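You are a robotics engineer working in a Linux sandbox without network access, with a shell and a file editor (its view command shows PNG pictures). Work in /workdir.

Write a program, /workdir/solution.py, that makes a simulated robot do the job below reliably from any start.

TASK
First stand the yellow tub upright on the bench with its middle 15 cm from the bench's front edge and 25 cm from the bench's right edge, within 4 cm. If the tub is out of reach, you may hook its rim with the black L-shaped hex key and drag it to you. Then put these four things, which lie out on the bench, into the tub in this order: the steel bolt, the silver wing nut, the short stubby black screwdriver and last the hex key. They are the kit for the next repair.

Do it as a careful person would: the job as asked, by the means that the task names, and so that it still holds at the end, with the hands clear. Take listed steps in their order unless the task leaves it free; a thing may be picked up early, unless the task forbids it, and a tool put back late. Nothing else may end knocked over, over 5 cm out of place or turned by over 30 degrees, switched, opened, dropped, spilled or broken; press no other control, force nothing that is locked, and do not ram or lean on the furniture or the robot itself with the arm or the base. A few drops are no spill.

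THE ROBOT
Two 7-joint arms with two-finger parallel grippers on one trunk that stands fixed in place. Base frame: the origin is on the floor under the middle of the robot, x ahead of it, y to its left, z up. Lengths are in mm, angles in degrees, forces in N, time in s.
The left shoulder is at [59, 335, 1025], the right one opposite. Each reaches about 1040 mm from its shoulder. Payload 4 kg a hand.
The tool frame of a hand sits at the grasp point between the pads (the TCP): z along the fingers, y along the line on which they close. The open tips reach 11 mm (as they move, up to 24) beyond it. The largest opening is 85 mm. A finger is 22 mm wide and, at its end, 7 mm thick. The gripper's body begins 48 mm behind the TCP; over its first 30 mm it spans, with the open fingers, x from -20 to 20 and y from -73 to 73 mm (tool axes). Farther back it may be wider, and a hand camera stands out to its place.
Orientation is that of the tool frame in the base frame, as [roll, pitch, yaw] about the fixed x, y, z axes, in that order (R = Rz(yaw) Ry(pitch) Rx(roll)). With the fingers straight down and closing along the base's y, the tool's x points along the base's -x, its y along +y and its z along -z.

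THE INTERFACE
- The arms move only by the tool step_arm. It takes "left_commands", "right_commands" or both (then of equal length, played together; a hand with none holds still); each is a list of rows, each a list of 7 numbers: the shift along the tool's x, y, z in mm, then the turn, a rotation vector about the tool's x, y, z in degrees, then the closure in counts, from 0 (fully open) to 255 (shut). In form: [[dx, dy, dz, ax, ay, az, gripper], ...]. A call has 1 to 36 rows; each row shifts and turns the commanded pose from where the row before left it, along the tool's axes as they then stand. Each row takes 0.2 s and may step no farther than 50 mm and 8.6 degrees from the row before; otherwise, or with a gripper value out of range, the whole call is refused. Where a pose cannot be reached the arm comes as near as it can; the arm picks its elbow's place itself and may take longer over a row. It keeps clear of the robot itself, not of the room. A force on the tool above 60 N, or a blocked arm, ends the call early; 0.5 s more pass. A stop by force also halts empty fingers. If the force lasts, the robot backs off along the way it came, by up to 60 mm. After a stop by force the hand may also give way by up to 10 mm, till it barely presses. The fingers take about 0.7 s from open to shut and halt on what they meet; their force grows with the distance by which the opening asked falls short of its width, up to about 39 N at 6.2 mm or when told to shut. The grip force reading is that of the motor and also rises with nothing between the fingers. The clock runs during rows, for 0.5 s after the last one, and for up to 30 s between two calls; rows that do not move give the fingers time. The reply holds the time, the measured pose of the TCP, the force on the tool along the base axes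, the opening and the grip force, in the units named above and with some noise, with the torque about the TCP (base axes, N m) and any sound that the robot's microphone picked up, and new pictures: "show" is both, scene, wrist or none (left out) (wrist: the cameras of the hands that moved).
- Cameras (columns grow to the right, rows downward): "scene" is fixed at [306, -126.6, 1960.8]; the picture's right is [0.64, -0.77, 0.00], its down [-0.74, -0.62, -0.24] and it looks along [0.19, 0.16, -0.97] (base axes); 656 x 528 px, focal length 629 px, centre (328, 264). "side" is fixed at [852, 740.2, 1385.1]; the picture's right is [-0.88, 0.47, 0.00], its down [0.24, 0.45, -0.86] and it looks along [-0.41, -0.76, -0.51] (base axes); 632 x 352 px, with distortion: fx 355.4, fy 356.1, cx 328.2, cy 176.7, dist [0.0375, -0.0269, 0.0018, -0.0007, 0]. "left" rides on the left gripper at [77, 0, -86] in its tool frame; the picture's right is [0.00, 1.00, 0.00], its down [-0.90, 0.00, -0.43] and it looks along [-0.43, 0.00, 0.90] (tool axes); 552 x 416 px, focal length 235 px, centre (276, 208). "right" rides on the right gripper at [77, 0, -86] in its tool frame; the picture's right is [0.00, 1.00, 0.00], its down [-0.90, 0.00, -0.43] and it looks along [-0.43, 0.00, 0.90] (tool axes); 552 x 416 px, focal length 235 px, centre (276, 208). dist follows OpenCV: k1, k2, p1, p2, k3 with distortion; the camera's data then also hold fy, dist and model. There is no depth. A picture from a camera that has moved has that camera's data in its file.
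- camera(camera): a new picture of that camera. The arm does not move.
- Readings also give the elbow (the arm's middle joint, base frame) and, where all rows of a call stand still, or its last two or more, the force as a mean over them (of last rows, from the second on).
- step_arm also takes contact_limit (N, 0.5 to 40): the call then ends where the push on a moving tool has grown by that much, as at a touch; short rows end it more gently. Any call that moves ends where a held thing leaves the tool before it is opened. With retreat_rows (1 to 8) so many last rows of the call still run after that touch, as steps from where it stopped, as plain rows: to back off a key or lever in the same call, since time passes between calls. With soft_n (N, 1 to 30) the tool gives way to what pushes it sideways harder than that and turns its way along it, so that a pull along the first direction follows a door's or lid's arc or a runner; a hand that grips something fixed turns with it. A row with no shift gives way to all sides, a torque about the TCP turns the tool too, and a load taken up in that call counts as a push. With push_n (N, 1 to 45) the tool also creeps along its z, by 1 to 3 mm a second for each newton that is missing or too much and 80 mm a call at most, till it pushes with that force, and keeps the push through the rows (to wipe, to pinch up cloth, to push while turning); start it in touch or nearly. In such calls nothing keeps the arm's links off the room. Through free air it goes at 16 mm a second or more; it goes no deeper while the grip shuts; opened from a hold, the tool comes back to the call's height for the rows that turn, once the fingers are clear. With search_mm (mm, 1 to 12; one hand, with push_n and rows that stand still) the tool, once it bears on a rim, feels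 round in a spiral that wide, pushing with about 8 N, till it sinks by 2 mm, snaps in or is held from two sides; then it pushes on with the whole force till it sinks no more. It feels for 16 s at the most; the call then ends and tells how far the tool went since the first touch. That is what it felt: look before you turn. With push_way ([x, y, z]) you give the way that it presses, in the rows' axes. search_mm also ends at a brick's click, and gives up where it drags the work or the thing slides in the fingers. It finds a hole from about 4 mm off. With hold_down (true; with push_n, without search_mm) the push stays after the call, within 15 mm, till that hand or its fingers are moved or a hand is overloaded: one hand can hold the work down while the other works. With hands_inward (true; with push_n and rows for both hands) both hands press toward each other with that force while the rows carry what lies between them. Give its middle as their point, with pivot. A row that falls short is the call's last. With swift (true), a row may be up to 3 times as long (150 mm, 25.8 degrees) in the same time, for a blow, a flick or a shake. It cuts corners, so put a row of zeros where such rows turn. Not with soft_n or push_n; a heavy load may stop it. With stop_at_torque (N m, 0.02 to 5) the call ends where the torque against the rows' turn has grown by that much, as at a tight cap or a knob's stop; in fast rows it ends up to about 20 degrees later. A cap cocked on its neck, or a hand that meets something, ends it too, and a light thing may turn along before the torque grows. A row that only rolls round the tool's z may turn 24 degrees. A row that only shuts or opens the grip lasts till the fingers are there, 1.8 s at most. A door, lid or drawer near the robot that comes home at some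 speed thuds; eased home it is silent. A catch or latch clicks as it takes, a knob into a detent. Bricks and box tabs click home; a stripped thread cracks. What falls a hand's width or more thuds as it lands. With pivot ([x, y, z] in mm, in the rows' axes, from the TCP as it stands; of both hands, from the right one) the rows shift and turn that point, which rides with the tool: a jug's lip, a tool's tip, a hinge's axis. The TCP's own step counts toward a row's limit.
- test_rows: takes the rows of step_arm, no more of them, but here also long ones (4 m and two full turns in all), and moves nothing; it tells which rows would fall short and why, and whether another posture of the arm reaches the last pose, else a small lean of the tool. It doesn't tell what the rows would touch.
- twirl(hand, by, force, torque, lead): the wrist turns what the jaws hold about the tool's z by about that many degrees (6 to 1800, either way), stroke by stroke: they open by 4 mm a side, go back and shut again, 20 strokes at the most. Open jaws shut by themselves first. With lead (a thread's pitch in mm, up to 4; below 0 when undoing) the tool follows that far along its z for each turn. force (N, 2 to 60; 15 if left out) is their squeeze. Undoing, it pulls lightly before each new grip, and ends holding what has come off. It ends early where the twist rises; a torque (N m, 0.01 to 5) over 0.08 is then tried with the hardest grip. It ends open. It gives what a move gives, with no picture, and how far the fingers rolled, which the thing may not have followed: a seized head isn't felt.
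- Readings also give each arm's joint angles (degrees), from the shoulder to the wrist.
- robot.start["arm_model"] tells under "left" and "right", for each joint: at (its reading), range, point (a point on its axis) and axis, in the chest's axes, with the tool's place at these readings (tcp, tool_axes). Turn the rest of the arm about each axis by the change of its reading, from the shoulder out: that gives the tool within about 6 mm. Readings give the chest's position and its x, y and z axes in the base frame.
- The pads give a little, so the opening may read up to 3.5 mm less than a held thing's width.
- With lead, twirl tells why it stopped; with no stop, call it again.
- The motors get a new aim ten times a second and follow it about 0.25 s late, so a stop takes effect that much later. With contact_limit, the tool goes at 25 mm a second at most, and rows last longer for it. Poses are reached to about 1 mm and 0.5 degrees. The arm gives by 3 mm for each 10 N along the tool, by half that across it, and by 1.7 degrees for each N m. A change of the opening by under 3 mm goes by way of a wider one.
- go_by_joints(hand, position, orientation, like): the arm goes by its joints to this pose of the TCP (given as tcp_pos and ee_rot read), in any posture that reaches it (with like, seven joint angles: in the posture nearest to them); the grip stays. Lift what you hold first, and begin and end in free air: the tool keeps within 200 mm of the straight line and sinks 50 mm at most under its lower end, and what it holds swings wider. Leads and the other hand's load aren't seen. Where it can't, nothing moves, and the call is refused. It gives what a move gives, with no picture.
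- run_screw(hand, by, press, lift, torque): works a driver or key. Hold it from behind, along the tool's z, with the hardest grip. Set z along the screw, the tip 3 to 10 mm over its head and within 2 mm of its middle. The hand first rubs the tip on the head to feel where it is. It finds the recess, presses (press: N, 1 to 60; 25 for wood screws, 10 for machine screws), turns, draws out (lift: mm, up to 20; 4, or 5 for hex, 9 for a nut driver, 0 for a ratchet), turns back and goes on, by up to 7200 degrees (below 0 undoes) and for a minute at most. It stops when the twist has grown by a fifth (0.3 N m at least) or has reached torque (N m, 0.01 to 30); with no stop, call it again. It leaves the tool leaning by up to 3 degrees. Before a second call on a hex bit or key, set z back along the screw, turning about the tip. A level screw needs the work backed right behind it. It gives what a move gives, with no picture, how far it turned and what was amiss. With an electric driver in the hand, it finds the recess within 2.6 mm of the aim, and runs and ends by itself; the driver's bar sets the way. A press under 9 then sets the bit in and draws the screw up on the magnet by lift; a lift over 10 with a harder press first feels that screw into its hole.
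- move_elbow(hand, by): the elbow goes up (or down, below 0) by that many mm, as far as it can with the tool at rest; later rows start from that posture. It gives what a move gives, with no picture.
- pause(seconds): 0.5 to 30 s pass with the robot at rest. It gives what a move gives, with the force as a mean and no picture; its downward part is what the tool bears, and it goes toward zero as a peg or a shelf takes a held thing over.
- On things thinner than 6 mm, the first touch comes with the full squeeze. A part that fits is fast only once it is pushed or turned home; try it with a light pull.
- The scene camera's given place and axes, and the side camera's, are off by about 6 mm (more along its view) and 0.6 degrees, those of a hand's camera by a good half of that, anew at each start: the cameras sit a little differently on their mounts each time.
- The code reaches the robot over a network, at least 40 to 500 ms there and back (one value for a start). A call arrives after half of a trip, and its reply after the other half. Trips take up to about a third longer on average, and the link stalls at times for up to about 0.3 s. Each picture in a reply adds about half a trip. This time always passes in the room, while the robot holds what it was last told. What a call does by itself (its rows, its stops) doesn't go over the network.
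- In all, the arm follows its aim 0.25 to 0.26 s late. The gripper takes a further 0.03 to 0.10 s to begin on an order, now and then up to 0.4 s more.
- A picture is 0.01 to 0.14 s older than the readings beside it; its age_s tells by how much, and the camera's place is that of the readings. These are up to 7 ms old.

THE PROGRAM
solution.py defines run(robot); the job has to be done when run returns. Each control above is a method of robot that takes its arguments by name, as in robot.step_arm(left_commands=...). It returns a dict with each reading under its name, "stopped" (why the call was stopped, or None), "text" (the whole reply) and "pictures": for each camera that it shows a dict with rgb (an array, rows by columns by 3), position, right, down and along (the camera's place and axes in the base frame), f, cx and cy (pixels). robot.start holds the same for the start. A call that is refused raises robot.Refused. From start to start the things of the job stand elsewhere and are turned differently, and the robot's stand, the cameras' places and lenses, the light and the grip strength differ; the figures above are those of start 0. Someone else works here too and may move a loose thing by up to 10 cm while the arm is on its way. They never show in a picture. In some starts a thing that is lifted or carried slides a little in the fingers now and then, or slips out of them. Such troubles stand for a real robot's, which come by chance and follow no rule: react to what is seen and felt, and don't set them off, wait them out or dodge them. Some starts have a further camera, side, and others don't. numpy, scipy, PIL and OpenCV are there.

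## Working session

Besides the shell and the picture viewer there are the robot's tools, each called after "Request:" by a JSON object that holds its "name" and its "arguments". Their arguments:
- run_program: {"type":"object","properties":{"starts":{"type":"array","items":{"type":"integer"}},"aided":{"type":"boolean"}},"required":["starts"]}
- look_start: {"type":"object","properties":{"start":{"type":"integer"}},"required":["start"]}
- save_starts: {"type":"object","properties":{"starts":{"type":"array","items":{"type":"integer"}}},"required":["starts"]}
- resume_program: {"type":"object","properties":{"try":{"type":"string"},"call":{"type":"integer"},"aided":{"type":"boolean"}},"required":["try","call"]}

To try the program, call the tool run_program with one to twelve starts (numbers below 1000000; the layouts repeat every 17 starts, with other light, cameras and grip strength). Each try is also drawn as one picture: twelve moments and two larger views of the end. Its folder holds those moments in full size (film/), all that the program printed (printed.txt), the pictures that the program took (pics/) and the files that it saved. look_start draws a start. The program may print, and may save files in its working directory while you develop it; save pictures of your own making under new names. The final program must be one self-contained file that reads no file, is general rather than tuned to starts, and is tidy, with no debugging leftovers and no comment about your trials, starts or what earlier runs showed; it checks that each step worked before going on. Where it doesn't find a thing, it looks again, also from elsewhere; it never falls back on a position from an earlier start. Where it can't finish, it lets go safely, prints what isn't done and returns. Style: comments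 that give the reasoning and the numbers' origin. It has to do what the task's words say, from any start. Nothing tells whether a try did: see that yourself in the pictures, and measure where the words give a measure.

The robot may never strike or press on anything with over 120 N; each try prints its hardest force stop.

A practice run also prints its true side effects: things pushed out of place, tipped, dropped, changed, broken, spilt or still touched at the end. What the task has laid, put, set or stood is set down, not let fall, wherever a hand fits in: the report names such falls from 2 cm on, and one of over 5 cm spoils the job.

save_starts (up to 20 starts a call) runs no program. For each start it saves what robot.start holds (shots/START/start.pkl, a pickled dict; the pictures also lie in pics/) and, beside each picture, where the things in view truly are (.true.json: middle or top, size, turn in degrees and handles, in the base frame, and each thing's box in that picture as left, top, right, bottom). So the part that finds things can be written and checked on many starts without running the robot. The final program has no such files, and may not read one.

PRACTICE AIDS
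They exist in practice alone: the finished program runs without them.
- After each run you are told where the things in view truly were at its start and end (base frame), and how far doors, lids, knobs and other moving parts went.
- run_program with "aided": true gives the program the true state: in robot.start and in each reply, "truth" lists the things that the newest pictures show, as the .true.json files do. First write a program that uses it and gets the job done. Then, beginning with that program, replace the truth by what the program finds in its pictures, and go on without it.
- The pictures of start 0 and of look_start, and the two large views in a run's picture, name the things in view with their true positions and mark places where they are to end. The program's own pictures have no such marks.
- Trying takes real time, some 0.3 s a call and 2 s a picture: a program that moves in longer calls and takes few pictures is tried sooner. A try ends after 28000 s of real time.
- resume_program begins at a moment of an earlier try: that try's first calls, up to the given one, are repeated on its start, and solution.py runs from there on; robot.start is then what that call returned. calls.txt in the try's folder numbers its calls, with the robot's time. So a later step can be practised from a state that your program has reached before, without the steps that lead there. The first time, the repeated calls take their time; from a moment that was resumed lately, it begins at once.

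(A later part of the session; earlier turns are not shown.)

```bash
cd /workdir && cat src/g_plans.py src/h_job.py
```

```text
# ---------------------------------------------------------------------------------------------- plans
# Costs are roughly in mm of height from which a thing would be let go, so that they can be added.

# A wall is 3 mm thick. One that stands askew keeps the pads up to 7 mm farther apart until the tub is lifted.
TUB_GRIPS = ([Grip(x, y, 0, 3, abs(x) / 25, 7) for x in range(-50, 51, 25) for y in (-47.5, 47.5)]
             + [Grip(x, y, 90, 3, 4, 7) for x in (-77, 77) for y in (-20, 0, 20)])
TUB_OPENING = 36
HIGHEST_RELEASE = 40  # of a thing's underside: on top of the screwdriver, and no higher than the notch


@dataclass(frozen=True, eq=False)
class Plan:
    cost: float
    hand: Hand
    grasp: Pose
    opening: float
    load: Load
    release: Pose = None  # the lowest that the hand may go; it stops sooner where its load is borne
    highest: float = np.inf  # if the TCP is stopped above this, the load is not where it should be


def viewpoint(side, target, span):
    """The least strained pose that shows a point from a distance, with its cost; None if it is out of reach.

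    The point is seen 12 degrees off the fingers' direction, where it is in the middle of what they leave free.
    """
    sight = CAMERA + span * np.array([-np.sin(np.radians(12)), 0, np.cos(np.radians(12))])
    options = []
    for turn, tilt in itertools.product((0, -60, 60, -120, 120), (12, 0, 20, 28, 36, 44, 52)):
        pose = Pose(0, 0, 0, heading(target - SHOULDERS[side]) + turn, tilt).with_point_at(sight, target)
        pose = pose.at(max(pose.z, TRAVEL_Z))
        if in_reach(side, pose):
            options.append((strain(side, pose) + abs(tilt - 12) / 4, pose))
    return min(options, key=lambda option: option[0], default=None)


def by_cost(plans):
    return sorted(plans, key=lambda plan: plan.cost)


def can_carry(plan):
    return all(in_reach(plan.hand.side, pose) for pose in plan.hand.between(plan.grasp, plan.release, 40, level=True))


def tub_grasps(hands, tub, heights):
    """Ways to pinch a wall of the tub. Leaning within the wall's plane adds up to 240 mm of reach."""
    bottom = tub.to_base(box(np.linspace(-79, 79, 21), np.linspace(-49, 49, 13), [BENCH_Z]))
    for hand, grip, turn, tilt in itertools.product(hands, TUB_GRIPS, (0, 180), range(-50, 51, 10)):
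        top = NOTCH_HEIGHT if grip.x > TUB_INSIDE[0] else TUB_HEIGHT
        # The tips go 30 mm under the rim. A tub that slips while it is lifted over something then leaves the
        # fingers, which ends the move, and is not dragged on.
        aim = (*tub.to_base([grip.x, grip.y]), BENCH_Z + top - 12)
        pose = Pose(0, 0, 0, tub.yaw + grip.angle + turn, tilt).with_point_at((0, 0, tip_reach(0) - 18), aim)
        if in_reach(hand.side, pose):
            free_z = lowest_z(heights, pose.position, pose.yaw, pose.leaning(hand_points(TUB_OPENING)))[0] + 3
            short = max(free_z - pose.z, 0)
            if short < 8:
                pose = pose.at(pose.z + short)
                cost = grip.cost + abs(tilt) / 8 + short / 2 + strain(hand.side, pose)
                yield Plan(cost, hand, pose, TUB_OPENING, Load.of(bottom, pose, grip))


def tub_places(bench, clutter, things, leeway):
    """For each turn of the tub its best free place within `leeway` of the goal, as (cost, frame).

    The task leaves the turn free. It is used, with the leeway, to leave the fingers room round the `things`
    (points) that are still to be picked up: 65 mm, which is half of the hand's breadth at the rim.
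    """
    footprint = box(np.linspace(-85, 85, 43), np.linspace(-55, 55, 28), [0])
    shifts = lattice(*[np.linspace(-leeway, leeway, 9)] * 2).reshape(-1, 2)
    on_bench = (GOAL + shifts).min(1) > np.hypot(*TUB_OUTSIDE)
    shifts = shifts[(np.linalg.norm(shifts, axis=1) <= leeway) & on_bench]
    middles = bench.to_base(GOAL + shifts)
    places = []
    for yaw in bench.yaw + np.arange(0, 360, 10):
        free = lowest_z(clutter, middles, yaw, footprint) <= BENCH_Z
        beyond = np.abs(Frame(0, 0, yaw).to_local(things[:, :2] - middles[:, None])) - TUB_OUTSIDE
        room = np.linalg.norm(np.maximum(beyond, 0), axis=-1).min(1, initial=65)
        costs = np.where(free, np.linalg.norm(shifts, axis=1) / 5 + (65 - room) / 2, np.inf)
        if free.any():
            places.append((costs.min(), Frame(*middles[costs.argmin()], yaw)))
    return places


def tub_plans(grasps, tub, places):
    """For each place the best of the grasps by which a hand can take the tub there, if any can."""
    for cost, place in places:
        plans = []
        for plan in grasps:
            x, y = place.to_base(tub.to_local(plan.grasp.frame.xy))
            release = replace(plan.grasp, x=x, y=y, yaw=plan.grasp.yaw + place.yaw - tub.yaw)
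            effort = strain(plan.hand.side, release) + abs(wrap(place.yaw - tub.yaw)) / 90
            plans.append(replace(plan, cost=plan.cost + cost + effort, release=release))
        yield from itertools.islice(filter(can_carry, by_cost(plans)), 1)


def thing_grasps(hands, lead, heights):
    """Ways to take a thing from the bench without touching anything else."""
    kind, thing = lead.kind, lead.frame
    points = thing.to_base(underside(kind))
    leans = itertools.product((0, -12, 12, -25, 25, -38, 38), (0, -12, 12))
    for hand, grip, turn, (tilt, roll) in itertools.product(hands, kind.grips, (0, 180), list(leans)):
        # A tilted pad has only one corner down at the thing, so the aim shifts toward that corner.
        pose = Pose(0, 0, 0, thing.yaw + thing.flip * grip.angle + turn, tilt, roll)
        pose = pose.with_point_at((-0.18 * tilt, 0, tip_reach(grip.width)), (*thing.to_base([grip.x, grip.y]), 0))
        pads = np.vstack([pad_box(grip.width, side) for side in (-1, 1)])
        pose = pose.at(BENCH_Z + kind.tips[0] - pose.leaning(pads)[:, 2].min())
        upper_pad = kind.tips[0] + (grip.width + 7.5) * abs(np.sin(np.radians(roll)))
        if upper_pad > kind.tips[1] or not in_reach(hand.side, pose):
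            continue
        for spare, tightness in ((20, 0), (11, 5)):
            opening = grip.width + spare
            swept = box(np.linspace(-11, 11, 7), np.linspace(-opening / 2, opening / 2, 9), [tip_reach(opening)])
            offsets = pose.leaning(np.vstack([hand_points(opening), swept]))
            short = max(lowest_z(heights, pose.position, pose.yaw, offsets)[0] - pose.z, 0)
            if upper_pad + short <= kind.tips[1]:
                grasp = pose.at(pose.z + short)
                cost = grip.cost + tightness + abs(tilt) / 3 + abs(roll) / 2 + strain(hand.side, pose)
                yield Plan(cost, hand, grasp, opening, Load.of(points, grasp, grip))
                break


def with_release(plan, kind, tub, heights):
    """The plan completed by the place and turn at which the thing gets lowest into the tub, if there is any."""
    places = MAP[::2, ::2][np.abs(MAP[::2, ::2] - tub.xy).max(-1) < 90]
    places = places[(np.abs(tub.to_local(places)) < TUB_INSIDE - 8).all(1)]
    hand = plan.grasp.leaning(hand_points(plan.load.width + LET_GO))
    options = []
    for yaw in tub.yaw + np.arange(0, 360, 10):
        load_z = lowest_z(heights, places, yaw, plan.load.points)
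        fits = load_z < plan.load.rest_z + HIGHEST_RELEASE
        if fits.any():
            hand_z = np.maximum(lowest_z(heights, places[fits], yaw, hand), plan.load.rest_z + TUB_FLOOR)
            height = np.maximum(load_z[fits], hand_z) - plan.load.rest_z
            x, y = tub.to_local(places[fits] + Frame(0, 0, yaw).to_base(plan.load.points[:, :2].mean(0))).T
            costs = np.maximum(height / 2, height - 9) + np.hypot(x - kind.home[0], np.abs(y) - kind.home[1]) / 5
            best = costs.argmin()
            release = Pose(*places[fits][best], hand_z[best], yaw, plan.grasp.tilt, plan.grasp.roll)
            if height[best] < HIGHEST_RELEASE:
                # The 15 mm allow for a load that sags; the rim and the notch would stop it higher.
                options.append(replace(plan, cost=plan.cost + costs[best] + strain(plan.hand.side, release),
                                       release=release, highest=plan.load.rest_z + height[best] + 15))
    return next(filter(can_carry, by_cost(options)), replace(plan, cost=plan.cost + 1000))


def carrying_way(plan, bench, heights, lift, clearance):
    """Waypoints from a grasp to above its release, at least `lift` over the bench and `clearance` over things.

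    What slips should not fall far, nor on anything, so the way bends round things where it can and keeps low.
    It never sinks, which would press a load that has slid in the fingers on the bench.
    """
    hand, start, goal, rest_z = plan.hand, plan.grasp, plan.release.at(plan.grasp.z), plan.load.rest_z
    heights = cv2.dilate(heights, disc(6))  # the arm cuts corners by up to 12 mm
    offsets = np.vstack([plan.load.points, start.leaning(hand_points(plan.load.width))])
    straight = hand.between(start, goal, 18, level=True)
    middle = straight[len(straight) // 2]
    ways = []
    for dx, dy in itertools.product(range(-180, 181, 45), repeat=2):
        via = replace(middle, x=middle.x + dx, y=middle.y + dy)
        if (dx or dy) and not (bench.to_local(via.frame.xy).min() > 80 and in_reach(hand.side, via)):
            continue
        way = [start, *hand.between(start, via, 18, level=True), *hand.between(via, goal, 18, level=True)]
        needed = np.array([lowest_z(heights, pose.position, pose.yaw, offsets)[0] for pose in way]) - rest_z
        lifts = np.maximum.accumulate(np.where(needed > 4, needed + clearance, lift))
        lifts = np.append(lifts[1:], lifts[-1])  # it rises one waypoint ahead
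        lengths = np.array([distance(a.position, b.position) for a, b in zip(way, way[1:])])
        ways.append((lengths @ (lifts[1:] + 10), [pose.at(rest_z + up) for pose, up in zip(way, lifts)]))
    ways = [way for _, way in sorted(ways, key=lambda way: way[0])]
    return next((way for way in ways if all(in_reach(hand.side, pose) for pose in way)), ways[0])


def laying_aside(plan, bench, heights):
    """The plan changed so that its load goes on the bench with room all round, as near to the goal as that allows."""
    side, start, load, goal = plan.hand.side, plan.grasp, plan.load, bench.to_base(GOAL)
    spots = bench.to_base(lattice(np.arange(80, 400, 15), np.arange(80, 700, 15))).reshape(-1, 2)
    spots = sorted((spot for spot in spots if distance(spot, goal) > 190), key=lambda spot: distance(spot, goal))
    for room in (50, 20):
        roomy = cv2.dilate(heights, disc(room / 2))
        for spot in spots:
            yaw = heading(spot - SHOULDERS[side][:2]) + twist(side, start)
            aside = replace(plan, release=Pose(*spot, load.rest_z, yaw, start.tilt, start.roll))
            if lowest_z(roomy, spot, yaw, load.points)[0] < load.rest_z + 1 and can_carry(aside):
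                return aside
    return replace(plan, release=start.at(load.rest_z))


# ---------------------------------------------------------------------------------------------- the job

# Points in the bench's frame to look down on; each look covers a square of 340 mm.
CORNER_LOOKS = ((130, 110), (330, 130))
FURTHER_LOOKS = ((370, 350), (150, 350), (150, 600), (370, 600))
WIDE_SEARCH = [(x, y) for y in (30, 240, 460, 680, 900) for x in (60, 250, 440)]
FAR, CLOSE = 330, 235  # the camera's distance for a search, and the least that keeps the hand at travelling height
# The tub's leeway round its goal: half of the task's tolerance, or more than its own length, to lay that place bare.
AT_GOAL, ASIDE = 20, 180


class Job:
    def __init__(self, robot):
        self.robot = robot
        self.hands = [Hand(robot, side) for side in SHOULDERS]
        self.bench = self.tub = None
        self.scene_offset = np.zeros(3)
        self.clutter = np.full(MAP.shape[:2], -1, np.float32)
        self.contents = np.zeros(TUB_CELLS.shape[:2], bool)
        self.leads = {kind: [] for kind in KIT}  # the best first
        self.landings = {}  # for each thing, where it last left the fingers and the cells on which it may have landed
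        self.failed_grasps = []
        self.tub_is_level = self.tub_stands = self.looked_under_tub = False
        self.to_pack, self.unconfirmed = list(KIT), []
        self.contents_before = None  # kept while the next thing has left the fingers over the tub, but is not seen
        self.tub_shifts = 0

    def heights(self, clutter):
        """A map of the clutter with the tub and the drawers added."""
        heights = with_tub(clutter, self.tub, self.contents)
        heights[self.bench.to_local(MAP)[..., 0] > DRAWERS] = 400
        return heights

    def park(self, but=None):
        for hand in self.hands:
            if hand is not but:
                hand.park()

    # ------------------------------------------------------------------ looking

    def scene(self):
        view = View(self.robot.camera(camera="scene")["pictures"]["scene"], [TRUNK_PLATE])
        view.eye += self.scene_offset
        return view

    def look_at(self, place, height, span):
        """A view of a place from the hand that suits it best, or None if neither can get there."""
        options = [(viewpoint(hand.side, at_z(place, BENCH_Z + height), span), hand) for hand in self.hands]
        options = [(found[0] + 2 * hand.parked, found[1], hand) for found, hand in options if found]
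        if not options:
            return None
        _, pose, hand = min(options, key=lambda option: option[0])
        self.park(but=hand)
        hand.travel(pose)
        hand.open_to(OPEN)
        view = hand.look()
        if self.bench:
            note_clutter(self.clutter, view, self.bench, place, 0.6 * span)
        return view

    def sweep(self, places):
        """Views from afar of those of some places that are in reach, as (view, place)."""
        return [(view, place) for place in places if (view := self.look_at(place, 0, FAR))]

    def spot_tub(self):
        """The tub as the scene camera sees it, and that view. If the parked hands hide it, they go farther back."""
        self.park()
        tub, misfit = fit_tub(view := self.scene())
        if misfit > 6:  # two of that camera's pixels are 4 mm
            for hand in self.hands:
                hand.travel(replace(hand.pose, x=80, y=hand.pose.y * 1.25, yaw=hand.pose.yaw * 1.8))
            tub, misfit = fit_tub(view := self.scene())
        if tub is None:
            raise Unfinished("the tub is nowhere to be seen")
        return tub, view

    def survey(self):
        """Finds the bench, the tub and leads to the things.

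        The scene camera suggests corners, and a hand's camera tells which one is real and where exactly.
        """
        spotted, scene = self.spot_tub()
        checked = []
        for guess in guess_corners(scene, spotted.xy):
            looks = self.sweep(guess.to_base(CORNER_LOOKS))
            if len(looks) == len(CORNER_LOOKS):
                checked.append((*refine_corner([view for view, _ in looks], guess), looks))
< truncated lines 276-314 >
                self.tub, self.tub_is_level = with_notch_ahead(view, tub), misfit < LEVEL_MISFIT
                self.contents = tub_contents(view, self.tub)
                return
        raise Setback("the tub was not seen standing upright")

    def failures_at(self, place):
        return sum(distance(place, grasp.position) < 65 for grasp in self.failed_grasps)  # the key's short leg is at 60

    def examine(self, kind, place, area=None):
        """The best lead to a thing round a place, seen from right above it; None if that is out of reach."""
        for _ in range(3):
            view = self.look_at(place, kind.plane, CLOSE)
            if view is None:
                return None
            view = limited_to(area, view)
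            lead = max(leads_in(view, self.bench, kind, place, 120, 1), key=lambda lead: lead.margin)
            if distance(lead.frame.xy, place) < 35 or lead.margin < -DOUBT_IF_NEW:
                break
            place = lead.frame.xy
        # A thing at the very edge shows best with the floor beyond taken in, unless something dark stands there.
        fits = [sightings(view, self.bench, lead.kind, lead.frame.xy, 5, 1, lead.frame, inset)[0] for inset in (5, -25)]
        lead = max(fits, key=lambda fit: fit.likeness)
        frame = replace(lead.frame, yaw=wing_direction(view, lead.frame)) if lead.kind is NUT else lead.frame
        # Each grasp that has failed there adds to the doubt that it is the thing at all.
        return Lead(lead.likeness - 0.02 * self.failures_at(frame.xy), lead.kind, frame)

    def find(self, kind):
        """The best lead to a thing, or None. If none of the old ones is surely it, the whole bench is searched.

        A thing that has fallen may lie so that it matches badly. It is also sought where it may have landed, leaving
        out all that lay there before, so that a weaker likeness can be trusted.
        """
        nowhere = ([], None)
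        examined = []
        for places, area in (nowhere, self.landings.get(kind, nowhere), (self.bench.to_base(WIDE_SEARCH), None)):
            if len(places):
                self.note_leads(kind, self.sweep(places), area)
            while self.leads[kind]:
                lead = self.examine(kind, self.leads[kind].pop(0).frame.xy, area)
                if lead and lead.margin > 0:
                    return lead
                if lead and lead.margin > -(DOUBT if area is None else DOUBT_IF_NEW):
                    examined.append(lead)
        return max(examined, key=lambda lead: lead.margin, default=None)

    # ------------------------------------------------------------------ handling

    def untried(self, plans):
        """Grasps in order of cost, with those like one that has failed put back."""
        def repeats(grasp):
            return sum(distance(grasp.position, failed.position) < 12 and abs(wrap(grasp.yaw - failed.yaw)) < 30
                       for failed in self.failed_grasps)

        return by_cost(replace(plan, cost=plan.cost + 6 * repeats(plan.grasp)) for plan in plans)

    def approach(self, plan, z):
        """Comes down on a grasp as far as z. The opening is set high up, and the lowering stops at a touch."""
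        self.park(but=plan.hand)
        self.failed_grasps.append(plan.grasp)  # until it has worked
        plan.hand.travel(plan.grasp.at(TRAVEL_Z))
        plan.hand.open_to(plan.opening)
        if plan.hand.lower(plan.grasp.at(z)) > 4:
            raise Setback("the fingers met something on the way down")

    def things_near(self, place):
        """A close look at each thing to be packed that may be in the way of a tub at a place, or of a hand on it."""
        leads = {kind: self.examine(kind, lead.frame.xy) for kind in self.to_pack for lead in self.leads[kind][:1]
                 if distance(lead.frame.xy, place) < 240}
        return {kind: lead for kind, lead in leads.items() if lead and lead.margin > -DOUBT}

    def sparing(self, lead, places):
        """Those of the tub's places at which it does not take away the last way to grasp a thing."""
        others = without(self.clutter, lead)
        if not any(thing_grasps(self.hands, lead, others)):
            return places
        return [(cost, place) for cost, place in places
                if any(thing_grasps(self.hands, lead, with_tub(others, place, self.contents)))]

    def move_tub(self, leeway=AT_GOAL):
        """Stands the tub at its goal, first clearing a thing of the kit away if that leaves no room for it."""
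        goal = self.bench.to_base(GOAL)
        near = self.things_near(goal)
        things = np.vstack([np.empty((0, 3))] + [lead.frame.to_base(underside(lead.kind)) for lead in near.values()])
        clutter = functools.reduce(with_thing, near.values(), self.clutter)
        places = tub_places(self.bench, clutter, things, leeway)
        for lead in near.values():
            places = self.sparing(lead, places)
        if not places:
            if not near:
                raise Unfinished("something that is not of the kit lies at the tub's place")
            return self.fetch(min(near, key=lambda kind: distance(near[kind].frame.xy, goal)), into_tub=False)
        grasps = self.untried(tub_grasps(self.hands, self.tub, self.heights(clutter)))
        # Held by one wall it hangs askew by 7 mm, and it may slide down by 30 mm before it leaves the fingers.
        ways = {plan: carrying_way(plan, self.bench, clutter, lift=12, clearance=38)
                for plan in by_cost(tub_plans(grasps, self.tub, places))[:12]}
        if not ways:
            raise Unfinished("no hand can take the tub to its place")
        plan = min(ways, key=lambda plan: plan.cost + np.mean([pose.z for pose in ways[plan]]) - plan.grasp.z)
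        self.approach(plan, plan.grasp.z)
        if not tub_is_seen_at(plan.hand.look(), self.tub):
            raise Setback("the tub is no longer where it was")
        plan.hand.grip(plan.load)
        self.failed_grasps.pop()
        self.carry_tub(plan, ways[plan])
        # The touch ends the way down. If the tub stood askew it is held up to 25 mm deeper than planned.
        plan.hand.set_down(plan.release.at(plan.release.z - 25))

    def carry_tub(self, plan, way):
        """Follows a way with the tub, and keeps its frame up to date.

        A tub that slides down can stay caught by its rim and drag along what is under it. So where the way is raised
        to pass over things, it is looked at after every two waypoints, which are 36 mm.
        """
        hand, middle, turn = plan.hand, plan.grasp.frame.to_local(self.tub.xy), self.tub.yaw - plan.grasp.yaw
        stops = [count for count in range(1, len(way), 2) if way[count].z > plan.grasp.z + 20]
        for first, last in zip([0, *stops], [*stops, None]):
            try:
                hand.carry(way[first:last])
            finally:
                self.tub = Frame(*hand.pose.frame.to_base(middle), hand.pose.yaw + turn)
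            if last and tub_has_sunk(hand.look(), self.tub, hand.pose.z - plan.grasp.z):
                raise Setback("the tub has slid down in the fingers")

    def look_under_tub(self, kind):
        """Stands the tub aside, in case it has come down on a thing, and takes leads from where it stood."""
        stood = self.tub
        self.clutter[(np.abs(stood.to_local(MAP)) < TUB_OUTSIDE).all(-1)] = HEIGHT_BY_BREADTH[0][1]  # until it is seen
        self.move_tub(ASIDE)
        self.note_leads(kind, self.sweep([stood.xy]))
        self.looked_under_tub = True

    def may_shift_tub(self):
        """Whether the tub, although at its goal, may be stood afresh once more. That must not go on for ever."""
        self.tub_shifts += 1
        return self.tub_shifts <= 6

    def plan_fetch(self, lead, others):
        """The best of the likeliest grasps once the way into the tub is counted in; None if there is no grasp."""
        # If need be the safety margins are given up, and the fingers' sense of touch has to do.
        for clutter in (others, cv2.erode(others, disc(2))):
            heights = self.heights(clutter)
            grasps = self.untried(thing_grasps(self.hands, lead, heights))
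            if grasps:
                return by_cost(with_release(plan, lead.kind, self.tub, heights) for plan in grasps[:8])[0]
        return None

    def pick_up(self, lead, plan):
        """Grips a thing, after a last look from 25 mm above the grasp in case it was moved meanwhile.

        If it has been found at the same place again after a failure, the fingers decide and not that look.
        """
        kind, thing = lead.kind, lead.frame
        first_try = not self.failures_at(thing.xy)
        self.approach(plan, plan.grasp.z + 25)
        view = plan.hand.look()
        here, nearby = (sightings(view, self.bench, kind, thing.xy, half, like=thing)[0].likeness for half in (5, 100))
        if first_try and here < max(0.25, 0.75 * nearby):
            raise Setback(f"the {kind.name} is no longer where it was")
        if plan.hand.lower(plan.grasp.at(plan.grasp.z - 1)) > kind.tips[1] - kind.tips[0] + 3:
            raise Setback("the fingers met something on the way down")
        if tub_has_left(self.scene(), self.tub):
            raise Setback("the tub is no longer where it was")
        plan.hand.grip(plan.load)
        self.failed_grasps.pop()

    def deliver(self, plan, into_tub):
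        """Sets a held thing down in the tub. Failing that it goes back on the bench, to be taken afresh."""
        def carry(plan):
            # The lift alone clears the bolt and the nut, in case they are not on the map. The clearance is the
            # height of the nut, which can slide down that far and still be held.
            hand.carry(carrying_way(plan, self.bench, heights, lift=22, clearance=18))

        hand, heights = plan.hand, self.heights(self.clutter)
        try:
            if into_tub and plan.release:
                carry(plan)
                if not tub_is_seen_at(hand.look(), self.tub):
                    raise Setback("the tub is no longer where it was")
                hand.set_down(plan.release, plan.highest)
        finally:
            if hand.load:
                aside = laying_aside(replace(plan, grasp=hand.pose), self.bench, heights)
                carry(aside)
                hand.set_down(aside.release)

    def fetch(self, kind, into_tub=True):
        """Takes a thing from the bench into the tub, or else to a place that suits that better."""
        lead = self.find(kind)
        # A thing that has left the fingers over the tub may show badly in there: under or on others it covers little
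        # more of the floor, and steel can mirror the yellow. Then it counts that it is not on the bench either.
        if into_tub and self.contents_before is not None:
            if lead is None or (lead.margin < 0 and self.newly_covered() > kind.area):
                return self.tick_off(seen=self.newly_covered() > kind.area / 4)
        if lead is None and not self.looked_under_tub:
            return self.look_under_tub(kind)
        if lead is None:
            raise Unfinished(f"the {kind.name} is nowhere to be seen")
        self.leads[kind].insert(0, lead)
        others = without(self.clutter, lead)
        plan = self.plan_fetch(lead, others)
        if plan is None and self.may_shift_tub():
            return self.move_tub(AT_GOAL if into_tub else ASIDE)
        if plan is None:
            raise Unfinished(f"there is no room for the fingers at the {kind.name}")
        self.pick_up(lead, plan)
        self.clutter, self.contents_before = others, None
        try:
            self.deliver(plan, into_tub)
        finally:
            last_held = plan.hand.pose.frame
            self.leads[kind].insert(0, replace(lead, frame=last_held))
            # Things roll by up to 170 mm. The 2 cells keep off the fringes of what else is there.
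            near = np.linalg.norm(MAP - last_held.xy, axis=-1) < 170
            self.landings[kind] = [last_held.xy], shrink(self.clutter == 0, 2) & near
            if into_tub and (np.abs(self.tub.to_local(last_held.xy)) < TUB_OUTSIDE + 20).all():
                self.contents_before = self.contents

    # ------------------------------------------------------------------ the loop

    def newly_covered(self):
        """How many mm2 of the tub's floor were bare before a thing left the fingers over it, and are not now."""
        return 0 if self.contents_before is None else np.sum(self.contents & ~grow(self.contents_before, 2))

    def tick_off(self, seen=True):
        kind, self.contents_before = self.to_pack.pop(0), None
        if seen:
            print(f"The {kind.name} is in the tub.")
        else:
            print(f"The {kind.name} was let go over the tub and is not on the bench, but it does not show in the tub.")
            self.unconfirmed.append(kind)

    def step(self):
        """Looks at the tub, does the first thing that is still open, and tells whether all is done."""
        if self.tub is None:
            self.survey()
        else:
            self.look_into_tub()
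            # What was there before may only have rolled, so the covered area must also have grown as a whole.
            if self.newly_covered() and self.contents.sum() - self.contents_before.sum() > self.to_pack[0].area:
                self.tick_off()
        self.tub_stands = distance(self.tub.xy, self.bench.to_base(GOAL)) < GOAL_SLACK
        if not self.tub_stands or (not self.tub_is_level and self.may_shift_tub()):
            self.move_tub()
        elif self.to_pack:
            self.fetch(self.to_pack[0])
        else:
            self.park()
            return not tub_has_left(self.scene(), self.tub)
        return False

    def let_go(self):
        for hand in self.hands:
            hand.let_go()

    def run(self):
        for _ in range(30):  # six steps are needed; the rest is for setbacks
            try:
                self.let_go()
                if self.step():
                    return
            except Setback as setback:
                print(f"Looking again, because {setback}.")
        raise Unfinished("there were too many setbacks")


def run(robot):
    job = Job(robot)
    try:
        job.run()
        print("All steps are done and the tub stands at its place.")
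    except (Unfinished, robot.Refused) as reason:
        open_steps = ["standing the tub"] * (not job.tub_stands) + [f"packing the {kind.name}" for kind in job.to_pack]
        print(f"Not done, because {reason}: {', '.join(open_steps) or 'the last check'}.")
        for finish in (job.let_go, job.park):
            try:
                finish()
            except (Setback, robot.Refused) as setback:
                print(f"While clearing the hands, {setback}.")
    for kind in job.unconfirmed:
        print(f"Not confirmed: that the {kind.name} is in the tub.")
```

Request:
{"name": "run_program", "arguments": {"starts": [91,96,99,74,82,93], "aided": true}}

```text
start 91: the program ran to its end; ended at 437 s after 193 calls; force stops 0; side effects: none; picture: runs/033_start91/film.png
truly, at the start (base frame, mm): parts tub middle [848.0, -176.0, 835.0], turned 89.0 degrees; work bench top [800.0, 600.0, 800.0], turned -90.0 degrees; bolt middle [693.0, -77.0, 809.0], turned -58.0 degrees; wing nut middle [517.0, 276.0, 810.0], turned -108.0 degrees; stubby screwdriver middle [515.0, -149.0, 816.0], turned 80.0 degrees; large hex key middle [630.0, 249.0, 804.0], turned -164.0 degrees; fan plug middle [716.0, 314.0, 807.0], turned 11.0 degrees; fan lock ring middle [715.0, 325.0, 808.0], turned to 360.0 degrees (shut 0.0, open 360.0)
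truly, at the end (base frame, mm): parts tub middle [546.0, 19.0, 835.0], turned -120.0 degrees; work bench top [800.0, 600.0, 800.0], turned -90.0 degrees; bolt middle [502.0, 43.0, 813.0], turned 59.0 degrees; wing nut middle [521.0, 21.0, 816.0], turned 93.0 degrees; stubby screwdriver middle [564.0, 15.0, 821.0], turned 178.0 degrees; large hex key middle [526.0, 6.0, 816.0], turned 125.0 degrees
truly, parts that move: fan lock ring turns from 0 (shut) to 360 (open) degrees: 360 at the start, 360 to 360 on the way, 360 at the end; fan rotor turns from 0 (shut) to 360 (open) degrees: -0 at the start, -0 to -0 on the way, -0 at the end; sensor housing slides from 0 (shut) to 0 (open) mm: 0 at the start, 0 to 0 on the way, 0 at the end; heater lock ring turns from 0 (shut) to 360 (open) degrees: 0 at the start, 0 to 0 on the way, 0 at the end; power button slides from 0 (shut) to 1 (open) mm: -0 at the start, -0 to -0 on the way, -0 at the end; settings button slides from 0 (shut) to 1 (open) mm: -0 at the start, -0 to -0 on the way, -0 at the end; down arrow button slides from 0 (shut) to 1 (open) mm: -0 at the start, -0 to -0 on the way, -0 at the end; bottom right small parts cabinet drawer slides from 0 (shut) to 125 (open) mm: 0 at the start, 0 to 0 on the way, 0 at the end
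The bolt is in the tub.
Looking again, because the load slipped out of the fingers.
The wing nut is in the tub.
The screwdriver is in the tub.
The hex key is in the tub.
All steps are done and the tub stands at its place.

start 96: the program ran to its end; ended at 370 s after 171 calls; force stops 0; side effects: none; picture: runs/033_start96/film.png
truly, at the start (base frame, mm): parts tub middle [710.0, -194.0, 835.0], turned -16.0 degrees; bolt middle [461.0, 193.0, 809.0], turned 166.0 degrees; wing nut middle [437.0, 249.0, 810.0], turned -93.0 degrees; stubby screwdriver middle [550.0, -204.0, 816.0], turned 25.0 degrees; large hex key middle [374.0, 163.0, 804.0], turned 109.0 degrees; fan plug middle [616.0, 264.0, 807.0], turned 11.0 degrees; fan lock ring middle [615.0, 275.0, 808.0], turned to 360.0 degrees (shut 0.0, open 360.0); pencil middle [654.0, -62.0, 804.0], turned -4.0 degrees
truly, at the end (base frame, mm): parts tub middle [472.0, -54.0, 835.0], turned -27.0 degrees; bolt middle [446.0, -75.0, 810.0], turned 121.0 degrees; wing nut middle [481.0, -71.0, 815.0], turned -43.0 degrees; stubby screwdriver middle [480.0, -40.0, 822.0], turned -92.0 degrees; large hex key middle [490.0, -77.0, 819.0], turned -148.0 degrees; heater lead middle [645.0, 622.0, 805.0]; thermostat middle [670.0, 550.0, 828.0], turned -90.0 degrees; heater lock ring middle [664.0, 498.0, 832.0], turned to 0.0 degrees (shut 0.0, open 360.0); heater plug middle [664.0, 487.0, 832.0], turned 104.0 degrees
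truly, parts that move: fan lock ring turns from 0 (shut) to 360 (open) degrees: 360 at the start, 360 to 360 on the way, 360 at the end; heater lock ring turns from 0 (shut) to 360 (open) degrees: 0 at the start, 0 to 0 on the way, 0 at the end; fan rotor turns from 0 (shut) to 360 (open) degrees: -0 at the start, -0 to -0 on the way, -0 at the end; bottom third small parts cabinet drawer slides from 0 (shut) to 125 (open) mm: 0 at the start, 0 to 0 on the way, 0 at the end; third third small parts cabinet drawer slides from 0 (shut) to 125 (open) mm: 0 at the start, 0 to 0 on the way, 0 at the end; sensor housing slides from 0 (shut) to 0 (open) mm: 0 at the start, 0 to 0 on the way, 0 at the end; power button slides from 0 (shut) to 1 (open) mm: -0 at the start, -0 to -0 on the way, -0 at the end; settings button slides from 0 (shut) to 1 (open) mm: -0 at the start, -0 to -0 on the way, -0 at the end
Looking again, because the load slipped out of the fingers.
Looking again, because the load slipped out of the fingers.
The bolt is in the tub.
The wing nut is in the tub.
The screwdriver is in the tub.
The hex key is in the tub.
All steps are done and the tub stands at its place.

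start 99: the program ran to its end; ended at 378 s after 155 calls; force stops 0; side effects: none; picture: runs/033_start99/film.png
truly, at the start (base frame, mm): parts tub middle [780.0, -176.0, 835.0], turned 54.0 degrees; bolt middle [660.0, -34.0, 809.0], turned 33.0 degrees; wing nut middle [569.0, 250.0, 810.0], turned 42.0 degrees; stubby screwdriver middle [504.0, -194.0, 816.0], turned -51.0 degrees; large hex key middle [501.0, 363.0, 804.0], turned -124.0 degrees; fan plug middle [666.0, 314.0, 807.0], turned 11.0 degrees; fan lock ring middle [665.0, 325.0, 808.0], turned to 360.0 degrees (shut 0.0, open 360.0)
truly, at the end (base frame, mm): parts tub middle [508.0, -1.0, 835.0], turned -10.0 degrees; bolt middle [493.0, -55.0, 813.0], turned -11.0 degrees; wing nut middle [501.0, -29.0, 814.0], turned -10.0 degrees; stubby screwdriver middle [521.0, 13.0, 822.0], turned -117.0 degrees; large hex key middle [512.0, 6.0, 809.0], turned -91.0 degrees
truly, parts that move: fan lock ring turns from 0 (shut) to 360 (open) degrees: 360 at the start, 360 to 360 on the way, 360 at the end; fan rotor turns from 0 (shut) to 360 (open) degrees: -0 at the start, -0 to -0 on the way, -0 at the end; bottom third small parts cabinet drawer slides from 0 (shut) to 125 (open) mm: 0 at the start, 0 to 0 on the way, 0 at the end; bottom right small parts cabinet drawer slides from 0 (shut) to 125 (open) mm: 0 at the start, 0 to 0 on the way, 0 at the end; third third small parts cabinet drawer slides from 0 (shut) to 125 (open) mm: 0 at the start, 0 to 0 on the way, 0 at the end; third right small parts cabinet drawer slides from 0 (shut) to 125 (open) mm: 0 at the start, 0 to 0 on the way, 0 at the end; bottom second small parts cabinet drawer slides from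 0 (shut) to 125 (open) mm: 0 at the start, 0 to 0 on the way, 0 at the end; heater lock ring turns from 0 (shut) to 360 (open) degrees: 0 at the start, 0 to 0 on the way, 0 at the end
Looking again, because the tub has slid down in the fingers.
The bolt is in the tub.
The wing nut is in the tub.
The screwdriver is in the tub.
The hex key is in the tub.
All steps are done and the tub stands at its place.

start 74: the program ran to its end; ended at 371 s after 153 calls; force stops 0; side effects: none; picture: runs/033_start74/film.png
truly, at the start (base frame, mm): parts tub middle [848.0, -176.0, 835.0], turned 89.0 degrees; bolt middle [693.0, -77.0, 809.0], turned -58.0 degrees; wing nut middle [517.0, 276.0, 810.0], turned -108.0 degrees; stubby screwdriver middle [515.0, -149.0, 816.0], turned 80.0 degrees; large hex key middle [630.0, 249.0, 804.0], turned -164.0 degrees; fan plug middle [716.0, 314.0, 807.0], turned 11.0 degrees; fan lock ring middle [715.0, 325.0, 808.0], turned to 360.0 degrees (shut 0.0, open 360.0)
truly, at the end (base frame, mm): parts tub middle [551.0, 15.0, 835.0], turned -120.0 degrees; bolt middle [505.0, 45.0, 813.0], turned 61.0 degrees; wing nut middle [531.0, 33.0, 814.0], turned 77.0 degrees; stubby screwdriver middle [564.0, 3.0, 820.0], turned 119.0 degrees; large hex key middle [560.0, 15.0, 809.0], turned 171.0 degrees
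truly, parts that move: fan lock ring turns from 0 (shut) to 360 (open) degrees: 360 at the start, 360 to 360 on the way, 360 at the end; fan rotor turns from 0 (shut) to 360 (open) degrees: -0 at the start, -0 to -0 on the way, -0 at the end; bottom right small parts cabinet drawer slides from 0 (shut) to 125 (open) mm: 0 at the start, 0 to 0 on the way, 0 at the end; heater lock ring turns from 0 (shut) to 360 (open) degrees: 0 at the start, 0 to 0 on the way, 0 at the end; power button slides from 0 (shut) to 1 (open) mm: -0 at the start, -0 to -0 on the way, -0 at the end; settings button slides from 0 (shut) to 1 (open) mm: -0 at the start, -0 to -0 on the way, -0 at the end; down arrow button slides from 0 (shut) to 1 (open) mm: -0 at the start, -0 to -0 on the way, -0 at the end
The bolt is in the tub.
The wing nut is in the tub.
The screwdriver is in the tub.
The hex key is in the tub.
All steps are done and the tub stands at its place.

start 82: the program ran to its end; ended at 389 s after 191 calls; force stops 0; side effects: none; picture: runs/033_start82/film.png
truly, at the start (base frame, mm): parts tub middle [780.0, -176.0, 835.0], turned 54.0 degrees; bolt middle [660.0, -34.0, 809.0], turned 33.0 degrees; wing nut middle [569.0, 250.0, 810.0], turned 42.0 degrees; stubby screwdriver middle [504.0, -194.0, 816.0], turned -51.0 degrees; large hex key middle [501.0, 363.0, 804.0], turned -124.0 degrees; fan plug middle [666.0, 314.0, 807.0], turned 11.0 degrees; fan lock ring middle [665.0, 325.0, 808.0], turned to 360.0 degrees (shut 0.0, open 360.0); fan lead middle [782.0, 118.0, 802.0]
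truly, at the end (base frame, mm): parts tub middle [510.0, -5.0, 835.0], turned 10.0 degrees; bolt middle [516.0, -36.0, 813.0], turned 93.0 degrees; wing nut middle [494.0, -52.0, 814.0], turned 20.0 degrees; stubby screwdriver middle [499.0, 10.0, 822.0], turned -60.0 degrees; large hex key middle [549.0, -4.0, 808.0], turned -98.0 degrees
truly, parts that move: fan lock ring turns from 0 (shut) to 360 (open) degrees: 360 at the start, 360 to 360 on the way, 360 at the end; fan rotor turns from 0 (shut) to 360 (open) degrees: -0 at the start, -0 to -0 on the way, -0 at the end; bottom third small parts cabinet drawer slides from 0 (shut) to 125 (open) mm: 0 at the start, 0 to 0 on the way, 0 at the end; bottom right small parts cabinet drawer slides from 0 (shut) to 125 (open) mm: 0 at the start, 0 to 0 on the way, 0 at the end; third third small parts cabinet drawer slides from 0 (shut) to 125 (open) mm: 0 at the start, 0 to 0 on the way, 0 at the end; third right small parts cabinet drawer slides from 0 (shut) to 125 (open) mm: 0 at the start, 0 to 0 on the way, 0 at the end; bottom second small parts cabinet drawer slides from 0 (shut) to 125 (open) mm: 0 at the start, 0 to 0 on the way, 0 at the end; sensor housing slides from 0 (shut) to 0 (open) mm: 0 at the start, 0 to 0 on the way, 0 at the end
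Looking again, because the bolt is no longer where it was.
The bolt is in the tub.
The wing nut is in the tub.
The screwdriver is in the tub.
The hex key is in the tub.
All steps are done and the tub stands at its place.

start 93: the program ran to its end; ended at 351 s after 134 calls; force stops 0; side effects: none; picture: runs/033_start93/film.png
truly, at the start (base frame, mm): parts tub middle [758.0, -230.0, 835.0], turned -90.0 degrees; bolt middle [646.0, -45.0, 809.0], turned 104.0 degrees; wing nut middle [551.0, 277.0, 810.0], turned 92.0 degrees; stubby screwdriver middle [415.0, -264.0, 816.0], turned 33.0 degrees; large hex key middle [529.0, 158.0, 804.0], turned -89.0 degrees
truly, at the end (base frame, mm): parts tub middle [517.0, -106.0, 835.0], turned -140.0 degrees; bolt middle [481.0, -65.0, 813.0], turned 41.0 degrees; wing nut middle [504.0, -80.0, 814.0], turned -149.0 degrees; stubby screwdriver middle [521.0, -125.0, 820.0], turned 101.0 degrees; large hex key middle [519.0, -113.0, 812.0], turned 138.0 degrees
truly, parts that move: fan rotor turns from 0 (shut) to 360 (open) degrees: -0 at the start, -0 to -0 on the way, -0 at the end; fan lock ring turns from 0 (shut) to 360 (open) degrees: 360 at the start, 360 to 360 on the way, 360 at the end; bottom right small parts cabinet drawer slides from 0 (shut) to 125 (open) mm: 0 at the start, 0 to 0 on the way, 0 at the end; third right small parts cabinet drawer slides from 0 (shut) to 125 (open) mm: 0 at the start, 0 to 0 on the way, 0 at the end; bottom third small parts cabinet drawer slides from 0 (shut) to 125 (open) mm: 0 at the start, 0 to 0 on the way, 0 at the end; third third small parts cabinet drawer slides from 0 (shut) to 125 (open) mm: 0 at the start, 0 to 0 on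 the way, 0 at the end; heater lock ring turns from 0 (shut) to 360 (open) degrees: 0 at the start, 0 to 0 on the way, 0 at the end; unit button slides from 0 (shut) to 2 (open) mm: -0 at the start, -0 to -0 on the way, -0 at the end
The bolt is in the tub.
The wing nut is in the tub.
The screwdriver is in the tub.
The hex key is in the tub.
All steps are done and the tub stands at its place.
```

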